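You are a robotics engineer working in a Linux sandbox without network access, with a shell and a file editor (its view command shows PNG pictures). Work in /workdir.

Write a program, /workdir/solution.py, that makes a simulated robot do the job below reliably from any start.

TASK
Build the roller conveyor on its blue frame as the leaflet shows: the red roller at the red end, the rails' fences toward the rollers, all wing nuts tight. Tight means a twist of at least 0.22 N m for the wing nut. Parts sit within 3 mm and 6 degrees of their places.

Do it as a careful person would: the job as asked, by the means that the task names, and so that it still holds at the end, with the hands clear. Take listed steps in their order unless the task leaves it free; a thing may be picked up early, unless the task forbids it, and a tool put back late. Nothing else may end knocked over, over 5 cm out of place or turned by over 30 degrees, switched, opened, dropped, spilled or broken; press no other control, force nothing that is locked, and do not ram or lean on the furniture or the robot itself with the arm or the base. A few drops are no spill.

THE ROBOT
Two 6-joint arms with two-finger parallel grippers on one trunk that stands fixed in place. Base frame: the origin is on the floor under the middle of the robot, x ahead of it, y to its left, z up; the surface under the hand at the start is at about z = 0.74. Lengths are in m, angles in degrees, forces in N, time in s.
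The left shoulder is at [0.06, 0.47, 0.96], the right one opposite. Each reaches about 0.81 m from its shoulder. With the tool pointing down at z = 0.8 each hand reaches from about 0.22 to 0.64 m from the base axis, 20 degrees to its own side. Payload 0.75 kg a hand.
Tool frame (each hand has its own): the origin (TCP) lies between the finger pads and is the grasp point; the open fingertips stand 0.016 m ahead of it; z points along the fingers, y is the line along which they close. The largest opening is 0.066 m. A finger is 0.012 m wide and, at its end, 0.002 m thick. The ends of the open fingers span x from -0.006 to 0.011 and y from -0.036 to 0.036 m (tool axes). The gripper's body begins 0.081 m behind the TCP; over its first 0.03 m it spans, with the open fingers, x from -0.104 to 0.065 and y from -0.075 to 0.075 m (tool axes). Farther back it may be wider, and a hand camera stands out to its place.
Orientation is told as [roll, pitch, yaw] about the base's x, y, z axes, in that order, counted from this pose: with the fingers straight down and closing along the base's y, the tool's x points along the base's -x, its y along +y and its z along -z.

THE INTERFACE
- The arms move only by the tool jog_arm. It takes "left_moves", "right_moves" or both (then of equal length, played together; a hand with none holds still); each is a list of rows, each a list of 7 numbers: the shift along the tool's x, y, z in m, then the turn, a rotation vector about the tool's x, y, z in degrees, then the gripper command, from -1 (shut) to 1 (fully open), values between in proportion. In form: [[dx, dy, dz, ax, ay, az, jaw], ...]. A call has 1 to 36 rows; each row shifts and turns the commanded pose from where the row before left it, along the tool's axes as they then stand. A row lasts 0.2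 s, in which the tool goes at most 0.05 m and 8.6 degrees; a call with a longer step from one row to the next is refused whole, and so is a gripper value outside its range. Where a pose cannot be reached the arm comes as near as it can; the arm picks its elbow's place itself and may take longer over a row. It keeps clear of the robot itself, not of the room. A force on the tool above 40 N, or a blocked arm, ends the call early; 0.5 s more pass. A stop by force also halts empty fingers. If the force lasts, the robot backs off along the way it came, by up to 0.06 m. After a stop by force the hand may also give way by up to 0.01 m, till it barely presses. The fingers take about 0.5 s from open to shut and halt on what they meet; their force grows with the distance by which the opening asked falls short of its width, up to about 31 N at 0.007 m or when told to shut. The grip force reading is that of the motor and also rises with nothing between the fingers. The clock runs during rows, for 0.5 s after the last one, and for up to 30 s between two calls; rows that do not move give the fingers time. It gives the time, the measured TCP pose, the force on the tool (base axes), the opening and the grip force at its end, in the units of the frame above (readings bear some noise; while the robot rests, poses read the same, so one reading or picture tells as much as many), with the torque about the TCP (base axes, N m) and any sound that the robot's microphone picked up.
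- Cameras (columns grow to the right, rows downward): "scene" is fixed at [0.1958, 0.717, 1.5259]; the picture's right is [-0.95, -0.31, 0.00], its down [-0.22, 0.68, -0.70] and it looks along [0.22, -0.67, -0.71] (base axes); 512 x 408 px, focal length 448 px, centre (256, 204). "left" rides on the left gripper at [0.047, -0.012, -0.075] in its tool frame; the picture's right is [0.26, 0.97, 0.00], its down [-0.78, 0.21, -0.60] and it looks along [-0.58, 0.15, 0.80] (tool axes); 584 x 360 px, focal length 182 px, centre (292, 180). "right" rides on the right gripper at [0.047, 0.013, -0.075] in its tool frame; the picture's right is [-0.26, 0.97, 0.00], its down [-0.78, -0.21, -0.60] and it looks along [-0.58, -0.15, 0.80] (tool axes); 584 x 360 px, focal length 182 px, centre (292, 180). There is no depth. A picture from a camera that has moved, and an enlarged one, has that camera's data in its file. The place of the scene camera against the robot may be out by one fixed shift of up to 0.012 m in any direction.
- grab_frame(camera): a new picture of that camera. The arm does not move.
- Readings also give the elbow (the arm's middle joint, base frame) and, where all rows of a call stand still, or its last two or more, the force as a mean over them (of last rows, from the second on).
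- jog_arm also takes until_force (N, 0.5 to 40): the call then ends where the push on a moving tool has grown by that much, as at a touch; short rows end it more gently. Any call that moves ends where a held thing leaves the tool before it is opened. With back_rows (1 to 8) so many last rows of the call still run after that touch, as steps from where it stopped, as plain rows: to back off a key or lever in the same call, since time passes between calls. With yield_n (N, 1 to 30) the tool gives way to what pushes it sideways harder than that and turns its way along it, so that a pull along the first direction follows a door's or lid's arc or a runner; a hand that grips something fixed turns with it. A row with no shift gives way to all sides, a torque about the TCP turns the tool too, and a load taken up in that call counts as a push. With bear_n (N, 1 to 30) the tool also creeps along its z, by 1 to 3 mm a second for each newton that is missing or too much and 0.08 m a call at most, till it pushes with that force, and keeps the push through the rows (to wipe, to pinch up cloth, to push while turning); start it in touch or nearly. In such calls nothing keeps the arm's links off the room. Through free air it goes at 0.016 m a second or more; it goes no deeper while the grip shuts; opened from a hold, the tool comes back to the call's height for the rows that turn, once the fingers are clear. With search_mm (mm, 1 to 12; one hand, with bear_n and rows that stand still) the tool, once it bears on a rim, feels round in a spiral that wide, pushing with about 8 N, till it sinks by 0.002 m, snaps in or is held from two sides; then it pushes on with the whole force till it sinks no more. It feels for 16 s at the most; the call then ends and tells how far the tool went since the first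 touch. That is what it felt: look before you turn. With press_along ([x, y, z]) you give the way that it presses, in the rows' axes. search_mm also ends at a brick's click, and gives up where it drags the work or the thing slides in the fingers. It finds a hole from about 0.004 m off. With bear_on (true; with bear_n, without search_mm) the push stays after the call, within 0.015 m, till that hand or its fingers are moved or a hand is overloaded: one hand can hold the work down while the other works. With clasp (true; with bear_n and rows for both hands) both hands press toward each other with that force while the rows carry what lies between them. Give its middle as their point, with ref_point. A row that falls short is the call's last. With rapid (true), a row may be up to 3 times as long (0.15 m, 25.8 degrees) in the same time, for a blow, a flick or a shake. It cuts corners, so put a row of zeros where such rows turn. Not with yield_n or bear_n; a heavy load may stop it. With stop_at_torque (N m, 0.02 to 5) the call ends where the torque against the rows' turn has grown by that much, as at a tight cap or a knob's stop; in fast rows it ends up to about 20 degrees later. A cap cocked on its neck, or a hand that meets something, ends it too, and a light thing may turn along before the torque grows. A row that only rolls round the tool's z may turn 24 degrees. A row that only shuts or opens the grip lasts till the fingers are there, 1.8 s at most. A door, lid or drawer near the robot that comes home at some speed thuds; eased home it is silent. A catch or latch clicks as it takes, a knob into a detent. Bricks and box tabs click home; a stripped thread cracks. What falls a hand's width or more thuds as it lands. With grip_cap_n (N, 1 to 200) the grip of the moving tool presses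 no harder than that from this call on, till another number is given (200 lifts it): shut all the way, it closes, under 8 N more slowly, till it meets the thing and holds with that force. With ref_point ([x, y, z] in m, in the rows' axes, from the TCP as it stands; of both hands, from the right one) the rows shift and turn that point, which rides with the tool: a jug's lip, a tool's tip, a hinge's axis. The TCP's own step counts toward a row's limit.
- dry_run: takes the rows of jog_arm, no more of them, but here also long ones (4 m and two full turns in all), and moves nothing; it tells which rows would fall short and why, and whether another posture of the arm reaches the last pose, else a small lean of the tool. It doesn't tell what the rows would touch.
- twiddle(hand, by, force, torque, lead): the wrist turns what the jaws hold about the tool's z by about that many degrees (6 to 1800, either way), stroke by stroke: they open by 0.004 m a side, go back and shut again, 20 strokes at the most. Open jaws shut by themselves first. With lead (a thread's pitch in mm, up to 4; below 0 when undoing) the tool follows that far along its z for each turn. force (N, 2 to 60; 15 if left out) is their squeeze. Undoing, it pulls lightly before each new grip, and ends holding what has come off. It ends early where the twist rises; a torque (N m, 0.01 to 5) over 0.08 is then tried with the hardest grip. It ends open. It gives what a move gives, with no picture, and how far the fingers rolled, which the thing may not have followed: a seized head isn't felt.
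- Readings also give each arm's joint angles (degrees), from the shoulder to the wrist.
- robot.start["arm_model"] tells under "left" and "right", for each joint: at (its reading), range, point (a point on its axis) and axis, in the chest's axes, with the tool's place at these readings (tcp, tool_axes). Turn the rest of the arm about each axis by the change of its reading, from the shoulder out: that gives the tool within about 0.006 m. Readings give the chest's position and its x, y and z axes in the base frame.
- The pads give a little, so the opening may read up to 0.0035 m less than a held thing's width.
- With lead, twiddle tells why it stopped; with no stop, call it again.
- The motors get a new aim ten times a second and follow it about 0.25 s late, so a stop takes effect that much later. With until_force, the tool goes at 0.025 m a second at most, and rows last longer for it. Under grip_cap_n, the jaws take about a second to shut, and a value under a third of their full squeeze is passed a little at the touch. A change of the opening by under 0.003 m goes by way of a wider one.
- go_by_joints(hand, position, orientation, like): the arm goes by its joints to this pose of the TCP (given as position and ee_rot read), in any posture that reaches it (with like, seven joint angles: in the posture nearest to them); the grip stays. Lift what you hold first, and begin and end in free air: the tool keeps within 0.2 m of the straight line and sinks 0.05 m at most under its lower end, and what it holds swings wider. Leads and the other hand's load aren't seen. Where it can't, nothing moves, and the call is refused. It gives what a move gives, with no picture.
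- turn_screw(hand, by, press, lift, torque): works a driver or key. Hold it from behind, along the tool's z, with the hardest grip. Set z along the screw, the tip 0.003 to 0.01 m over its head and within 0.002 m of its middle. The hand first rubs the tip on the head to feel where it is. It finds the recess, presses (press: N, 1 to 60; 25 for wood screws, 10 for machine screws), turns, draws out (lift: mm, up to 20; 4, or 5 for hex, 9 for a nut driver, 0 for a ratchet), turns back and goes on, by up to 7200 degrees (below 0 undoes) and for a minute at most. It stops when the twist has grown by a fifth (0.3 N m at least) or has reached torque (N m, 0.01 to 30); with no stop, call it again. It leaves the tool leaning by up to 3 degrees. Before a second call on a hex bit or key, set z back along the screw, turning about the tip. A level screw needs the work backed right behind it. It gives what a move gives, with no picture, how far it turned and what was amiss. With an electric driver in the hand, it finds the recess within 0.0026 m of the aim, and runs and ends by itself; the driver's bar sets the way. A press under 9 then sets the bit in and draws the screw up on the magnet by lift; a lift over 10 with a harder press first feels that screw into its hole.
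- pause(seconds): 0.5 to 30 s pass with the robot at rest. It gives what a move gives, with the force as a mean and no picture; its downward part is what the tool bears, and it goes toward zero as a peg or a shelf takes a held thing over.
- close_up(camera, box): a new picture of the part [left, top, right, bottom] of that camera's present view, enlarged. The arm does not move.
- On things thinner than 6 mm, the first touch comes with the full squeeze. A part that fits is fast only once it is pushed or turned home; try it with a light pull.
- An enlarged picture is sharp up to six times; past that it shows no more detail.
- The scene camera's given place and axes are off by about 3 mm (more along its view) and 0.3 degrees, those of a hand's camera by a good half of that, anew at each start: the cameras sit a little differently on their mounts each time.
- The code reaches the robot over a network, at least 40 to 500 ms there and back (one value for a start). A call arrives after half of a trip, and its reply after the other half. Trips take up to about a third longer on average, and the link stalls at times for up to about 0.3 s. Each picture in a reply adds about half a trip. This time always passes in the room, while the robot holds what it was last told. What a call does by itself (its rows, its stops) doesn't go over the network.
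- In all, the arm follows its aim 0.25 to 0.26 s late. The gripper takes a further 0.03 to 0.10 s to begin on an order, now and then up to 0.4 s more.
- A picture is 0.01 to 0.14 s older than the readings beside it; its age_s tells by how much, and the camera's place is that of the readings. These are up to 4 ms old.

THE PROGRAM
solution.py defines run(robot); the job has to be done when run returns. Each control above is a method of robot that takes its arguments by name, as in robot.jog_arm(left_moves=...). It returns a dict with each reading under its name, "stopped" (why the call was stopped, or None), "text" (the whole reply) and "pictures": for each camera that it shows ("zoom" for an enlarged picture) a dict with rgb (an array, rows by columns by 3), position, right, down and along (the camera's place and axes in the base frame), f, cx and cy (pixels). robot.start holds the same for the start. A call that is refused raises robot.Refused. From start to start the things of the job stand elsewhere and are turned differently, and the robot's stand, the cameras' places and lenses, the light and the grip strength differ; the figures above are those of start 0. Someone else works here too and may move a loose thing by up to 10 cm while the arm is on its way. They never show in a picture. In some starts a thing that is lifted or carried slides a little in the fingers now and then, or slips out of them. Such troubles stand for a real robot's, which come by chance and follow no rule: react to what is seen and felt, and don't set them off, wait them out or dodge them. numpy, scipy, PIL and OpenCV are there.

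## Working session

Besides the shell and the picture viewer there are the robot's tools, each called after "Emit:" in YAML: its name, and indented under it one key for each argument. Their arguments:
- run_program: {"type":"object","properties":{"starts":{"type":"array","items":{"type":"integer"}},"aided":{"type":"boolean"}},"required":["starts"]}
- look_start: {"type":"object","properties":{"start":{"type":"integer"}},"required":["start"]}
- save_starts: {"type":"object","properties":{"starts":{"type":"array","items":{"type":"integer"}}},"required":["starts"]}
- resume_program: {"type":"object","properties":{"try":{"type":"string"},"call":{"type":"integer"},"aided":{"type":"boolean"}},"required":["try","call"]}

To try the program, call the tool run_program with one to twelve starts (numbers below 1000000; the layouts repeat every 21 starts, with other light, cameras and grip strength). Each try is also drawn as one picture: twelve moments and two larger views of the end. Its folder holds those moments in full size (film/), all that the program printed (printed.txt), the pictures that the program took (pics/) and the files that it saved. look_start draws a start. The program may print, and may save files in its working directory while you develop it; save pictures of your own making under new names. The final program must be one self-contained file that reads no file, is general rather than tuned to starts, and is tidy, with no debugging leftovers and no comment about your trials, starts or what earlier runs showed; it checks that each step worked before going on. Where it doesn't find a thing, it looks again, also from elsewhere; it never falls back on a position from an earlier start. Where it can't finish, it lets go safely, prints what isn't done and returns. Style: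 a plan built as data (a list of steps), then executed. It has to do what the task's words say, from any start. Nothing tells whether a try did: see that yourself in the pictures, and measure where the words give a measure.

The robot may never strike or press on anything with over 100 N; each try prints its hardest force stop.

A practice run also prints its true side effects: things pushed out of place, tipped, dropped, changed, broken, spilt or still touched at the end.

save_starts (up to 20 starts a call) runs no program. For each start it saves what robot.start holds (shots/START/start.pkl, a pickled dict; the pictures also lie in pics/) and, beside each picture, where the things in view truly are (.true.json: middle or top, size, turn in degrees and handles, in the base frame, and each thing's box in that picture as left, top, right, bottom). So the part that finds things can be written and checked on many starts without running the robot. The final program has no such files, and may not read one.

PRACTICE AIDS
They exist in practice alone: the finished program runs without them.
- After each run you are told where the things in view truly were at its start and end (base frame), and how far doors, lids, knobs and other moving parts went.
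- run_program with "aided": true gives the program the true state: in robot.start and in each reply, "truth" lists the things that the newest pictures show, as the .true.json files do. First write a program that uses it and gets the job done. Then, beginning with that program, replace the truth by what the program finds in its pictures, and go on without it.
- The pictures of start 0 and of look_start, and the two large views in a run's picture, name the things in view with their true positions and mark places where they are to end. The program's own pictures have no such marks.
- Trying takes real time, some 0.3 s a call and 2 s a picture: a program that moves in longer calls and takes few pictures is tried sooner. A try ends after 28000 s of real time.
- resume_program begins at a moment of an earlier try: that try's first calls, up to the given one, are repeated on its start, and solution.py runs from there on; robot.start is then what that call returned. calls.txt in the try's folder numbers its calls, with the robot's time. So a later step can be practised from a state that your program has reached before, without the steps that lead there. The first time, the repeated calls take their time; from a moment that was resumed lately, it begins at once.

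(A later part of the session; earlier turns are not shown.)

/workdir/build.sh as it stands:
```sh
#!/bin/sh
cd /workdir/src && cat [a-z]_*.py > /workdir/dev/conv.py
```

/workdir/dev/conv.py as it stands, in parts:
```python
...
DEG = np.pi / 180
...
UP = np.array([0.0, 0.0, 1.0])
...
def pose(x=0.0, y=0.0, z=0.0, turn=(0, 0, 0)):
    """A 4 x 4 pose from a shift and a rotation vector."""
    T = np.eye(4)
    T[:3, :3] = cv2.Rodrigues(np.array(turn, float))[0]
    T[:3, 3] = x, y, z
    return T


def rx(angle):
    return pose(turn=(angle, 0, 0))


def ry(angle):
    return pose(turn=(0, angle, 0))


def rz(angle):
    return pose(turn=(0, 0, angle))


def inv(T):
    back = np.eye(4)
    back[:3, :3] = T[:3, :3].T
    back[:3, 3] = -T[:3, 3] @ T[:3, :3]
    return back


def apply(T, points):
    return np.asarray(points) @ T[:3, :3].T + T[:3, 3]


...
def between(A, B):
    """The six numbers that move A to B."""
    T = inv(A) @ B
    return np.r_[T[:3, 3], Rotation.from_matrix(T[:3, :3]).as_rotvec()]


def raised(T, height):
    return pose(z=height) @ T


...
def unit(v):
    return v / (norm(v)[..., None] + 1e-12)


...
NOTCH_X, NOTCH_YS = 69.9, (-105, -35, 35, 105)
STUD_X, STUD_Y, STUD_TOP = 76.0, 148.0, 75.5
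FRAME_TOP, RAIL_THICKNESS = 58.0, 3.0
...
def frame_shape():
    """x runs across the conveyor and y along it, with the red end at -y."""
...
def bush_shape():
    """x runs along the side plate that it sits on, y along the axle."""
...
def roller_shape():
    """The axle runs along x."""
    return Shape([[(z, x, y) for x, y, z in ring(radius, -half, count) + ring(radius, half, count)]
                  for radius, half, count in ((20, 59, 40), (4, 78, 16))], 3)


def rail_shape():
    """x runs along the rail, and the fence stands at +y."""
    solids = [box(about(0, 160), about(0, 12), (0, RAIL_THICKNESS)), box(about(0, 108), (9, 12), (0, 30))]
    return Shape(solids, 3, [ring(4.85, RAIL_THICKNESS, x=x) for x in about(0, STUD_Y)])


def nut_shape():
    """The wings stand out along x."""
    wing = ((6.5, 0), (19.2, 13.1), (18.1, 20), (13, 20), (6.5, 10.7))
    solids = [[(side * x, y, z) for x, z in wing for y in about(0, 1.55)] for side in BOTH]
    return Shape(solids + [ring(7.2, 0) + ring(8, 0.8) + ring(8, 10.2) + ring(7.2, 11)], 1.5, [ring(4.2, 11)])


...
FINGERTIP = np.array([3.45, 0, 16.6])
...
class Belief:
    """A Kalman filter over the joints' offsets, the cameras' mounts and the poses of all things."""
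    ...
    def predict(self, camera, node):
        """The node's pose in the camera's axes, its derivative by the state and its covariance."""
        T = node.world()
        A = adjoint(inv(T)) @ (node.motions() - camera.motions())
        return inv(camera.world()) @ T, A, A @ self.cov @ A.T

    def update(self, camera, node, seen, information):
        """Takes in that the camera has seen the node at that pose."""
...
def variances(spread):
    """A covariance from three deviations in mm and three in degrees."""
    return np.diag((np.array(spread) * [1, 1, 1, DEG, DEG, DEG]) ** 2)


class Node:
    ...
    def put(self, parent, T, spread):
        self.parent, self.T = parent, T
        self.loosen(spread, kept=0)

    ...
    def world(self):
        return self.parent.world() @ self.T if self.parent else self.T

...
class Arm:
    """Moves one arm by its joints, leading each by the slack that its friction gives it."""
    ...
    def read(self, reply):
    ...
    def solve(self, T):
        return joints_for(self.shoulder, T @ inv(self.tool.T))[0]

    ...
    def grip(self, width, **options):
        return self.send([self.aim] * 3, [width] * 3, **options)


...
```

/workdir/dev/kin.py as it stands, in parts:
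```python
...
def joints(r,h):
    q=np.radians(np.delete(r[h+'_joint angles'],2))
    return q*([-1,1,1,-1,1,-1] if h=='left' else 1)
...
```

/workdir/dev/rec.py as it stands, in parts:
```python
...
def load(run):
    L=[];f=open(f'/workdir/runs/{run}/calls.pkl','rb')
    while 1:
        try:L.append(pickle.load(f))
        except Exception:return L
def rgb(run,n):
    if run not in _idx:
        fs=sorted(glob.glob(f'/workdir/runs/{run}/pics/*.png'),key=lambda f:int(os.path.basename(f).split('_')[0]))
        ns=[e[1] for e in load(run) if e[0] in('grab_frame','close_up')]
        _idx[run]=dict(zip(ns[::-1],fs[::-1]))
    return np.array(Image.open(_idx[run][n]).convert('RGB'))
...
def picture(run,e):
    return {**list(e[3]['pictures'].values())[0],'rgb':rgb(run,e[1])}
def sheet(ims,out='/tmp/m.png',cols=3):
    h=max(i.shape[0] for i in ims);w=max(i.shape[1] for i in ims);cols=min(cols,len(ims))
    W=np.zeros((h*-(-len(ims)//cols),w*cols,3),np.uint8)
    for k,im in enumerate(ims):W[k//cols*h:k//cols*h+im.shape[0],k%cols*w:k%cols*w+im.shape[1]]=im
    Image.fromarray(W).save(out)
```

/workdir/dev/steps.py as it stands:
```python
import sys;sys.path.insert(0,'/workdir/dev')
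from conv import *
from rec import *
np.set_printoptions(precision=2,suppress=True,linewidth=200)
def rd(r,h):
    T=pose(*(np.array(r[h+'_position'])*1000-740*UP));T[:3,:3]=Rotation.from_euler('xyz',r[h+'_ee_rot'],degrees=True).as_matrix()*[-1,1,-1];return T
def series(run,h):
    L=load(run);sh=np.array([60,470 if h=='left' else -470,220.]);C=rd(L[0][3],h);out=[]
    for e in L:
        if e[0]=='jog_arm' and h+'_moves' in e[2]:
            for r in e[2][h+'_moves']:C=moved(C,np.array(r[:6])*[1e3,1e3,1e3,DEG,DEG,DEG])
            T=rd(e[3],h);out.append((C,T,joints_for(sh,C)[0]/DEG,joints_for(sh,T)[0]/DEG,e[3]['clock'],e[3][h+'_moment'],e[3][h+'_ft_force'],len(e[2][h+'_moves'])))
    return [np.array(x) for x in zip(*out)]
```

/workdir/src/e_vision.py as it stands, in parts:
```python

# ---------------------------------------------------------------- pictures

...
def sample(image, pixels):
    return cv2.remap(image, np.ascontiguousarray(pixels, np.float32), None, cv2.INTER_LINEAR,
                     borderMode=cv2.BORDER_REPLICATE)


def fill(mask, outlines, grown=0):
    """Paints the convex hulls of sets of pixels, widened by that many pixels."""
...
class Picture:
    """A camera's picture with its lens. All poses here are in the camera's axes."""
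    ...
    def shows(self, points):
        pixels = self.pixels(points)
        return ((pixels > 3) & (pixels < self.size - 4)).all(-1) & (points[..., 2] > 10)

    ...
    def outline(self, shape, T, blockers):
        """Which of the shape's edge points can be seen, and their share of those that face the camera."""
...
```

View /tmp/m.png

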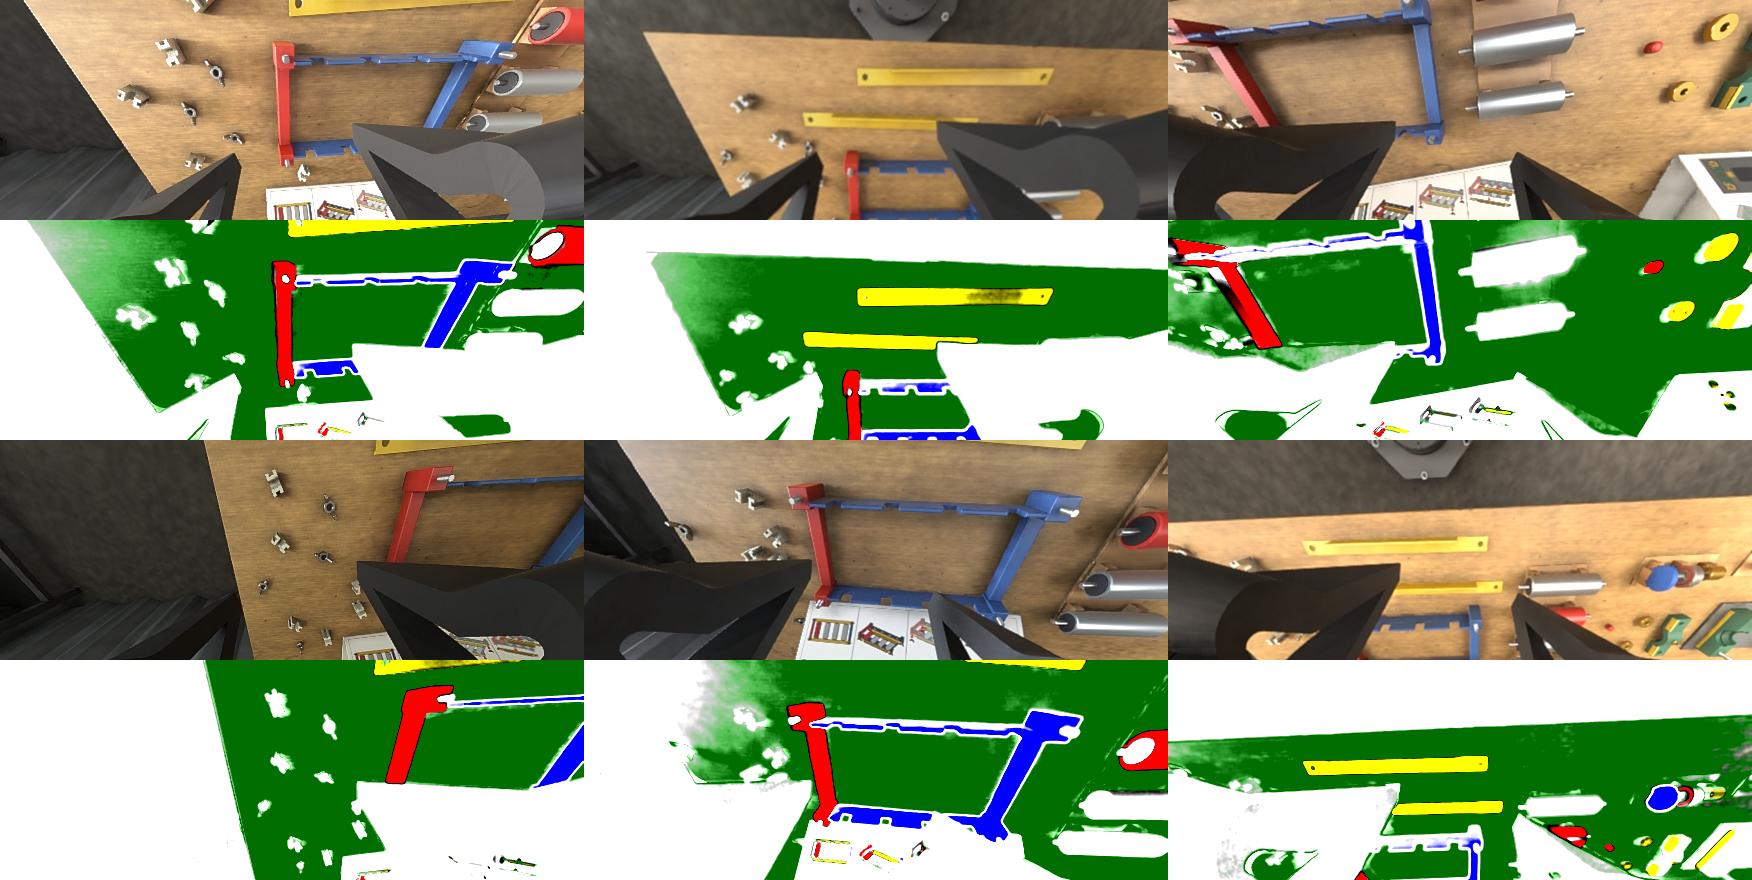

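```bash
cd /workdir/src; cat > b_parts.py <<'E'

# ---------------------------------------------------------------- the kit

# T: the tool's pose in the part's axes; width: of the part between the fingers;
# fitting: whether the part can be put into the conveyor with this grip.
Grip = namedtuple("Grip", "T width fitting")

# colour: what to search the pictures for; rests: how it can lie, the usual way first;
# twins: the turns that leave it looking the same; entry: how far above its place it first meets the frame.
Kind = namedtuple("Kind", "name shape colour rests twins grips entry")


def grips(point, yaws, width, fitting_tilt, most_tilt=50):
    """Grips with the fingertips around a point, tilted about the line along which the fingers close."""
    return [Grip(pose(*point) @ rz(yaw * DEG) @ ry(np.pi + tilt * DEG) @ pose(*-FINGERTIP), width, abs(tilt) <= fitting_tilt)
            for yaw in yaws for tilt in range(-most_tilt, most_tilt + 1, 5)]


def lying(shape, turn):
    return raised(turn, -apply(turn, shape.corners)[:, 2].min())


def kinds():
    half_turns = [pose(), rz(np.pi)]
    frame, bush, roller, rail, nut = frame_shape(), bush_shape(), roller_shape(), rail_shape(), nut_shape()
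    yield Kind("frame", frame, "blue", [pose()], [pose()],
               [grip for y in (-70, 0, 70) for grip in grips((-NOTCH_X, y, 38), (-90, 90), 5, -1)], 0)
    yield Kind("saddle bush", bush, "grey", [lying(bush, turn) for turn in (pose(), rx(np.pi / 2), ry(np.pi / 2), rx(np.pi))],
               half_turns, grips((0, 0, 9), [0], 14.1, 35) + grips((0, 0, 12), [90], 26, -1), FRAME_TOP - 30)
    for name, colour in (("steel roller", "grey"), ("red roller", "red")):
        yield Kind(name, roller, colour, [pose(z=35), pose(z=20)],
                   [turn @ rx(spin * DEG) for turn in half_turns for spin in range(-30, 31, 6)],
                   grips((0, 0, -8), [0], 40, 30), FRAME_TOP + 4 - 47.4)
    yield Kind("guide rail", rail, "yellow", [pose(), lying(rail, rx(-np.pi / 2))], [pose()],
               grips((0, 10.5, 12), (0, 180), 3, 35), STUD_TOP - FRAME_TOP)
    yield Kind("wing nut", nut, "grey", [pose()], half_turns,
               grips((-FINGERTIP[0], 0, 3), [0], 16, 0, 0) + grips((0, 0, 5.5), [0], 16, -1),
               STUD_TOP - FRAME_TOP - RAIL_THICKNESS)


FRAME, BUSH, STEEL_ROLLER, RED_ROLLER, RAIL, NUT = kinds()
KIT = [FRAME] + [RAIL] * 2 + [RED_ROLLER] + [STEEL_ROLLER] * 3 + [BUSH] * 8 + [NUT] * 4

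E
cat > f_bench.py <<'E'

# ---------------------------------------------------------------- the bench as the cameras show it

CELL, MAP_CORNER, MAP_SIZE = 3.0, np.array([120.0, -660.0]), (250, 540)
MAP_POINTS = np.dstack(np.meshgrid(*map(np.arange, MAP_SIZE))) * CELL + MAP_CORNER
GAZE = unit(np.array([-0.2, 0.0, 1.0]))
GOOD_FIT, FAIR_FIT = 0.75, 0.6


def on_table(shift, turn):
    """The spread of a pose that is unsure only along the table."""
    return shift, shift, 0.1, 0.1, 0.1, turn


def footprint(bodies, grown=0.0):
    """The table map's cells under these shapes."""
    return fill(np.zeros(MAP_SIZE[::-1], np.uint8),
                [(apply(T, solid)[:, :2] - MAP_CORNER) / CELL for shape, T in bodies for solid in shape.solids], grown / CELL)


def matches(overhead, shape, turns, count):
    """The best places and turns for a shape on a map of its colour: it must cover the colour and little must lie around it."""
    half = int((shape.radius + 25) / CELL)
    scores = []
    for turn in turns:
        outlines = [apply(turn, solid)[:, :2] / CELL + half for solid in shape.solids]
        core, near, far = (fill(np.zeros((2 * half + 1,) * 2, np.float32), outlines, grown) for grown in (0, 4, 7))
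        scores.append(cv2.filter2D(overhead, -1, core / core.sum() - (far - near) / (far - near).sum()))
    best, which = np.max(scores, 0), np.argmax(scores, 0)
    for _ in range(count):
        cell = np.unravel_index(best.argmax(), best.shape)
        if best[cell] < 0.2:
            return
        T = pose(*MAP_POINTS[cell]) @ turns[which[cell]]
        best *= 1 - footprint([(shape, T)], 12)
        yield T


class Thing(Node):
    """A part of the kit. Its parent is the hand that holds it, or the frame once it is fitted."""

    def __init__(self, belief, kind):
        super().__init__(belief, shape=kind.shape)
        self.kind, self.known = kind, False


class Bench:
    """Knows the arms, the things and the bare table, and keeps that up to date from pictures."""

    def __init__(self, robot):
        self.robot, self.belief = robot, Belief()
        self.arms = [Arm(robot, self.belief, name) for name in ("right", "left")]
        self.things = [Thing(self.belief, kind) for kind in KIT]
        self.frame = self.things[0]
        self.table = np.zeros(MAP_SIZE[::-1], np.uint8)

    def known(self, *but):
        return [thing for thing in self.things if thing.known and thing not in but]

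    def snap(self, arm, points=None, margin=8.0):
        """A picture from the hand's camera, enlarged as far as these points allow."""
        view = arm.whole_view
        if points is not None:
            points = apply(inv(arm.camera.world()), points)
            points = points[view.shows(points)]
        if points is not None and len(points):
            pixels, border = view.pixels(points), margin * view.f / points[:, 2:]
            low, high = (pixels - border).min(0), (pixels + border).max(0)
            size = view.size * max(1 / 6, *(high - low) / view.size)
            if size[0] < 0.85 * view.size[0]:
                corner = np.clip((low + high - size) / 2, 0, view.size - size)
                reply = self.robot.close_up(camera=arm.name, box=np.r_[corner, corner + size].tolist())
                return Picture(reply["pictures"]["zoom"])
        return Picture(self.robot.grab_frame(camera=arm.name)["pictures"][arm.name])

    def in_view(self, arm, nodes):
        back = inv(arm.camera.world())
        return [(node.shape, back @ node.world()) for node in nodes]

    def blockers(self, arm, node):
        return self.in_view(arm, [other for other in arm.fingers + self.known() if other is not node])

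    def sight(self, arm, picture, node, tries=4, share=0.15):
        """Finds a node in the picture near where it is believed to be, and learns from it."""
        expected, _, cov = self.belief.predict(arm.camera, node)
        seen = picture.track(node.shape, expected, cov, self.blockers(arm, node), GOOD_FIT, tries)
        if seen.quality < FAIR_FIT or seen.share < share:
            return False
        self.belief.update(arm.camera, node, seen.T, seen.information)
        return True

    def look(self, arm, node, **options):
        return self.sight(arm, self.snap(arm, apply(node.world(), node.shape.points)), node, **options)

    def overhead(self, arm, picture, image, height):
        """An image laid out on the table map, as if all that it shows were at that height."""
        camera = arm.camera.world()
        places = np.dstack([MAP_POINTS, np.full(self.table.shape, height)])
        points = apply(inv(camera), places)
        steep = unit(camera[:3, 3] - places)[..., 2] > 0.6
        return sample(np.float32(image), picture.pixels(points)) * (picture.shows(points) & steep)

    def discover_frame(self, arm, picture):
        colours = picture.colours()
        blue, red = (self.overhead(arm, picture, colours[name], 35) for name in ("blue", "red"))
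        turns = [rz(yaw * DEG) for yaw in range(-90, 90, 4)]
        for T in matches(cv2.dilate(blue + red, np.ones((3, 3))), FRAME.shape, turns, 2):
            redness = (red - blue) * footprint([(FRAME.shape, T)], 9)
            if (redness * ((MAP_POINTS - T[:2, 3]) @ T[:2, 1])).sum() > 0:
                T = T @ rz(np.pi)
            self.frame.put(None, T, on_table(30, 8))
            expected, _, cov = self.belief.predict(arm.camera, self.frame)
            cov = np.linalg.inv(np.linalg.inv(cov) + np.linalg.inv(variances((5, 5, 20, 6, 6, 2))))
            seen = picture.track(FRAME.shape, expected, cov, self.blockers(arm, self.frame), 1, 10)
            if seen.quality > FAIR_FIT and seen.share > 0.5:
                self.belief.update(arm.camera, self.frame, seen.T, seen.information)
                self.frame.known = True
                return True
        return False

E
/workdir/build.sh; cat >> /workdir/dev/steps.py <<'E'
def overlay(p,items,blockers=(),k=1):
    im=cv2.resize(p.rgb.astype(np.uint8),None,fx=k,fy=k,interpolation=cv2.INTER_CUBIC)
    for shape,T,*col in items:
        i=p.outline(shape,T,blockers)[0]
        for u,v in (p.pixels(apply(T,shape.points[i]))+.5)*k-.5:cv2.circle(im,(int(u*16),int(v*16)),10,col[0] if col else(0,255,0),-1,cv2.LINE_AA,4)
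    return im
class Fake:
    def __init__(s,start):s.start=start
LAST=[]
_track=Picture.track
def track(s,shape,expected,cov,blockers,*a,**k):
    t=time.time();r=_track(s,shape,expected,cov,blockers,*a,**k);d=between(expected,r.T)
    LAST.append((s,shape,expected,r,blockers,d@np.linalg.solve(cov,d),time.time()-t));return r
Picture.track=track
E
cat > /tmp/a.py <<'E'
import sys;sys.path.insert(0,'/workdir/dev')
from steps import *
ims=[]
for s in(2,7,8,14,16,19):
  run=f'008_start{s}';L=load(run)
  for ai in(0,1):
    b=Bench(Fake(L[0][3]));arm=b.arms[ai];out=[]
    for e in L:
        if e[0]=='jog_arm' and arm.name+'_moves' in e[2]:arm.read(e[3])
        if e[0] in('grab_frame','close_up') and e[2]['camera']==arm.name:
            p=Picture(picture(run,e))
            if not b.frame.known:ok=b.discover_frame(arm,p)
            elif e[0]=='grab_frame':ok=b.sight(arm,p,b.frame)
            else:
                for f in arm.fingers:ok=b.sight(arm,p,f,share=.05)
            for p,shape,T0,r,bl,chi,dt in LAST:
                out.append('%s%.2f/%.0f'%('' if shape is FRAME.shape else 'f',r.quality,chi))
                if r.quality<.6 and r.share>.15:ims.append(overlay(p,[(shape,r.T)],bl))
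            LAST.clear()
    print(s,ai,*out);print('    ',arm.joints.offset/DEG,arm.camera.T[:3,3],b.frame.T[:2,3])
print(len(ims));sheet(ims[:9])
E
export OMP_NUM_THREADS=1 OPENBLAS_NUM_THREADS=1; time python /tmp/a.py
```

```text
2 0 0.77/4 0.68/1 0.00/0 0.72/2 0.68/1 0.76/1 0.75/2 f0.69/1 f0.82/2 0.69/3 f0.74/0 f0.90/1 0.71/1 f0.64/1 f0.73/0
     [-0.54 -0.02  0.24  1.59  1.34 -0.34] [ 48.2   11.43 -76.56] [504.62  70.15]
2 1 0.75/5 0.64/2 0.81/1 0.77/1 0.88/2 0.74/2 0.81/1 f0.69/1 f0.75/0 0.76/3 f0.61/0 f0.76/0 0.77/1 f0.55/0 f0.66/0
     [-0.6   0.85 -0.75  3.74 -2.15 -0.9 ] [ 46.77 -13.44 -74.57] [525.14  77.53]
7 0 0.69/2 0.64/3 0.67/1 0.77/1 0.69/1 0.70/1 0.76/1 f0.65/1 f0.46/1 0.62/1 f0.81/0 f0.86/8 0.81/2 f0.80/1 f0.91/3
     [-0.43  0.18 -0.22  3.54  0.89 -2.74] [ 47.23  11.25 -75.99] [503.41 -21.81]
7 1 0.82/3 0.62/0 0.00/0 0.76/0 0.79/0 0.80/1 0.81/3 f0.78/3 f0.75/1 0.72/1 f0.78/1 f0.78/1 0.76/1 f0.80/0 f0.82/0
     [-0.13  0.25 -0.12  0.84 -1.24  0.63] [ 49.01 -12.88 -73.9 ] [514.63 -28.69]
8 0 0.66/4 0.66/1 0.00/0 0.67/2 0.00/0 0.80/1 0.77/2 f0.85/2 f0.77/4 0.59/1 f0.84/2 f0.87/3 0.74/1 f0.75/0 f0.78/0
     [-0.39  0.11  0.36  0.3   2.32 -1.6 ] [ 45.51  12.8  -74.97] [452.84 166.55]
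8 1 0.77/6 0.74/4 0.69/2 0.76/1 0.71/1 0.91/0 0.69/1 f0.71/2 f0.76/1 0.92/4 f0.83/1 f0.81/1 0.71/1 f0.78/0 f0.70/1
     [ 0.23 -0.06  0.29 -2.25  1.67  4.96] [ 47.28  -9.66 -75.64] [450.71 166.02]
14 0 0.77/3 0.62/0 0.00/0 0.87/1 0.78/1 0.78/1 0.81/1 f0.87/3 f0.74/2 0.69/2 f0.92/0 f0.90/2 0.86/1 f0.82/1 f0.78/1
     [-0.44  0.11  0.02  3.28 -0.67  0.96] [ 47.48   9.94 -74.66] [506.81 -23.32]
14 1 0.81/0 0.63/1 0.00/0 0.73/1 0.82/0 0.77/1 0.77/1 f0.76/2 f0.69/1 0.70/1 f0.68/1 f0.85/2 0.76/0 f0.90/1 f0.81/0
     [-0.2   0.16 -0.13 -0.2   0.3  -1.63] [ 45.12 -11.2  -75.44] [507.01 -32.25]
16 0 0.75/8 0.70/0 0.00/0 0.60/1 0.83/0 0.76/1 0.77/3 f0.74/1 f0.77/3 0.67/2 f0.76/1 f0.90/2 0.72/0 f0.71/1 f0.72/0
     [ 0.62  0.54 -0.29 -4.97  0.46 -0.2 ] [ 47.36  11.44 -74.57] [518.23 108.87]
16 1 0.77/2 0.67/0 0.70/1 0.82/3 0.85/1 0.82/0 0.82/0 f0.73/1 f0.74/1 0.78/5 f0.58/1 f0.68/2 0.70/2 f0.75/0 f0.82/1
     [ 0.29  0.02  0.28 -2.73 -0.49 -0.08] [ 46.05 -10.69 -75.08] [506.7  114.29]
19 0 0.73/4 0.73/0 0.00/0 0.73/0 0.74/1 0.71/1 0.72/0 f0.85/1 f0.52/0 0.77/2 f0.92/0 f0.84/1 0.77/1 f0.84/0 f0.86/1
     [ 0.2  -0.03  0.08 -2.48 -2.23 -0.04] [ 48.92  12.43 -75.81] [572.86  13.06]
19 1 0.68/2 0.67/1 0.62/1 0.82/1 0.77/0 0.71/1 0.70/1 f0.78/1 f0.69/1 0.79/3 f0.85/1 f0.79/2 0.71/2 f0.76/1 f0.63/0
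     [-0.23  0.18 -0.2   0.19  0.91  2.18] [ 47.97 -12.   -75.96] [556.43  18.6 ]
5
real	0m13.338s
user	0m13.119s
sys	0m0.192s
```

View /tmp/m.png

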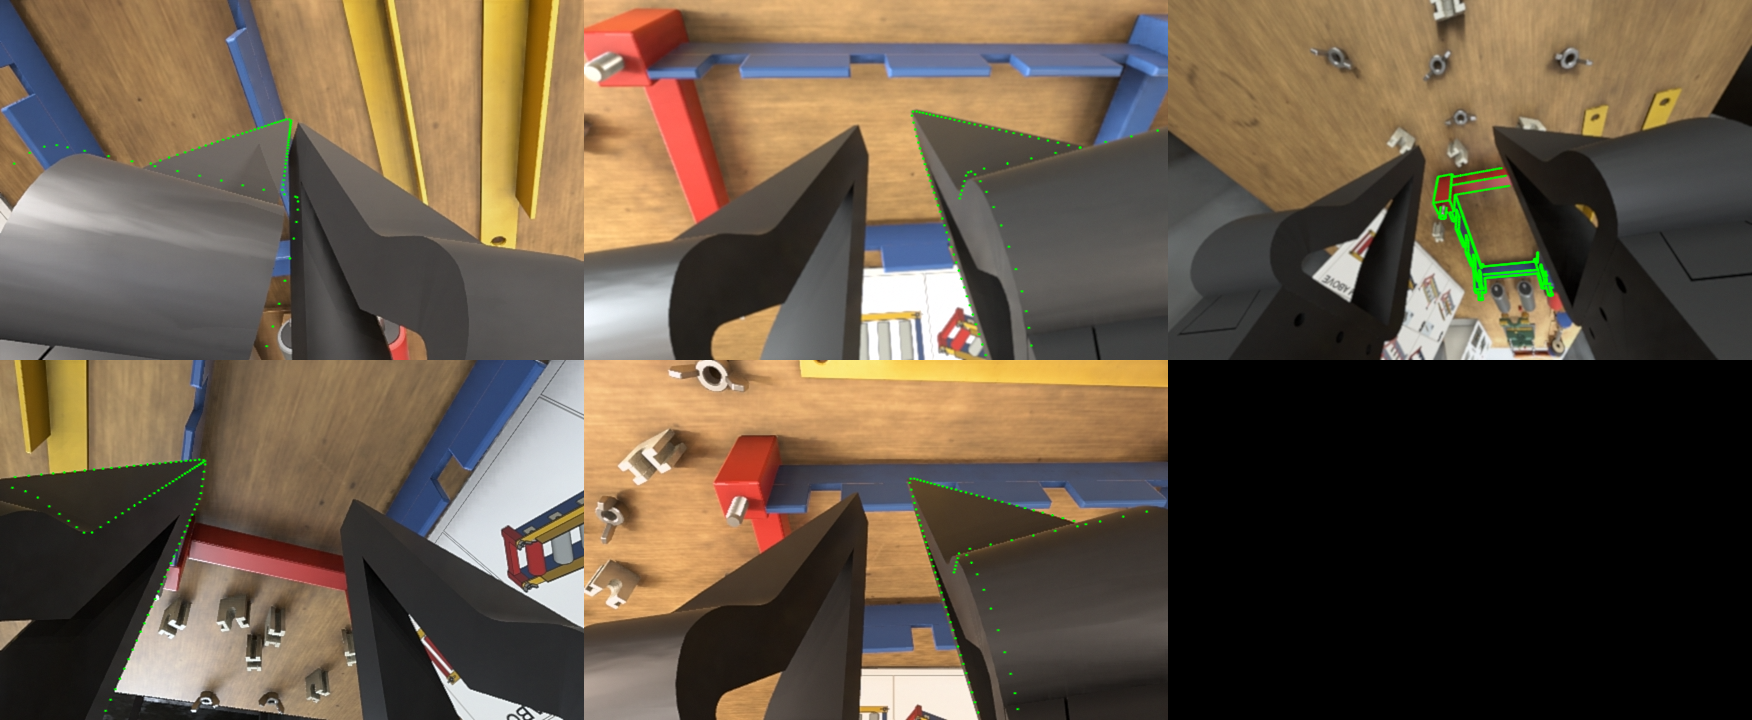

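```bash
cd /workdir; cat > /tmp/a.py <<'E'
import sys;sys.path.insert(0,'/workdir/dev')
from steps import *
F=pickle.load(open('/workdir/dev/frames0.pkl','rb'))
ims=[]
for s in(6,0,15):
    d=pickle.load(open(f'shots/{s}/start.pkl','rb'))['pictures']['scene'];p=Picture(d)
    T=pose(*(np.array(d['position'])*1000-740*UP));T[:3,:3]=np.c_[d['right'],d['down'],d['along']]
    im=np.ascontiguousarray((255*(p.rgb/255)**.6).astype(np.uint8))
    def line(a,b,c):
        u=p.pixels(apply(inv(T),np.array([a,b],float))).round().astype(int);cv2.line(im,tuple(u[0]),tuple(u[1]),c,1,cv2.LINE_AA)
    line((180,-590,93),(180,590,93),(0,255,0));line((180,-590,93),(-100,-590,93),(0,255,0))
    x,y=F[s][0]*1000,F[s][1]*1000
    for e in(-215,215):line((x+140,y+e,0),(x+140+150,y+e,260),(255,0,255))
    ims.append(im)
run='008_start16';L=load(run);E=[e for e in L if e[0] in('grab_frame','close_up')]
for k in(15,20,22):ims.append(picture(run,E[k])['rgb'])
sheet(ims)
E
python /tmp/a.py
```

```text
(no output)
```

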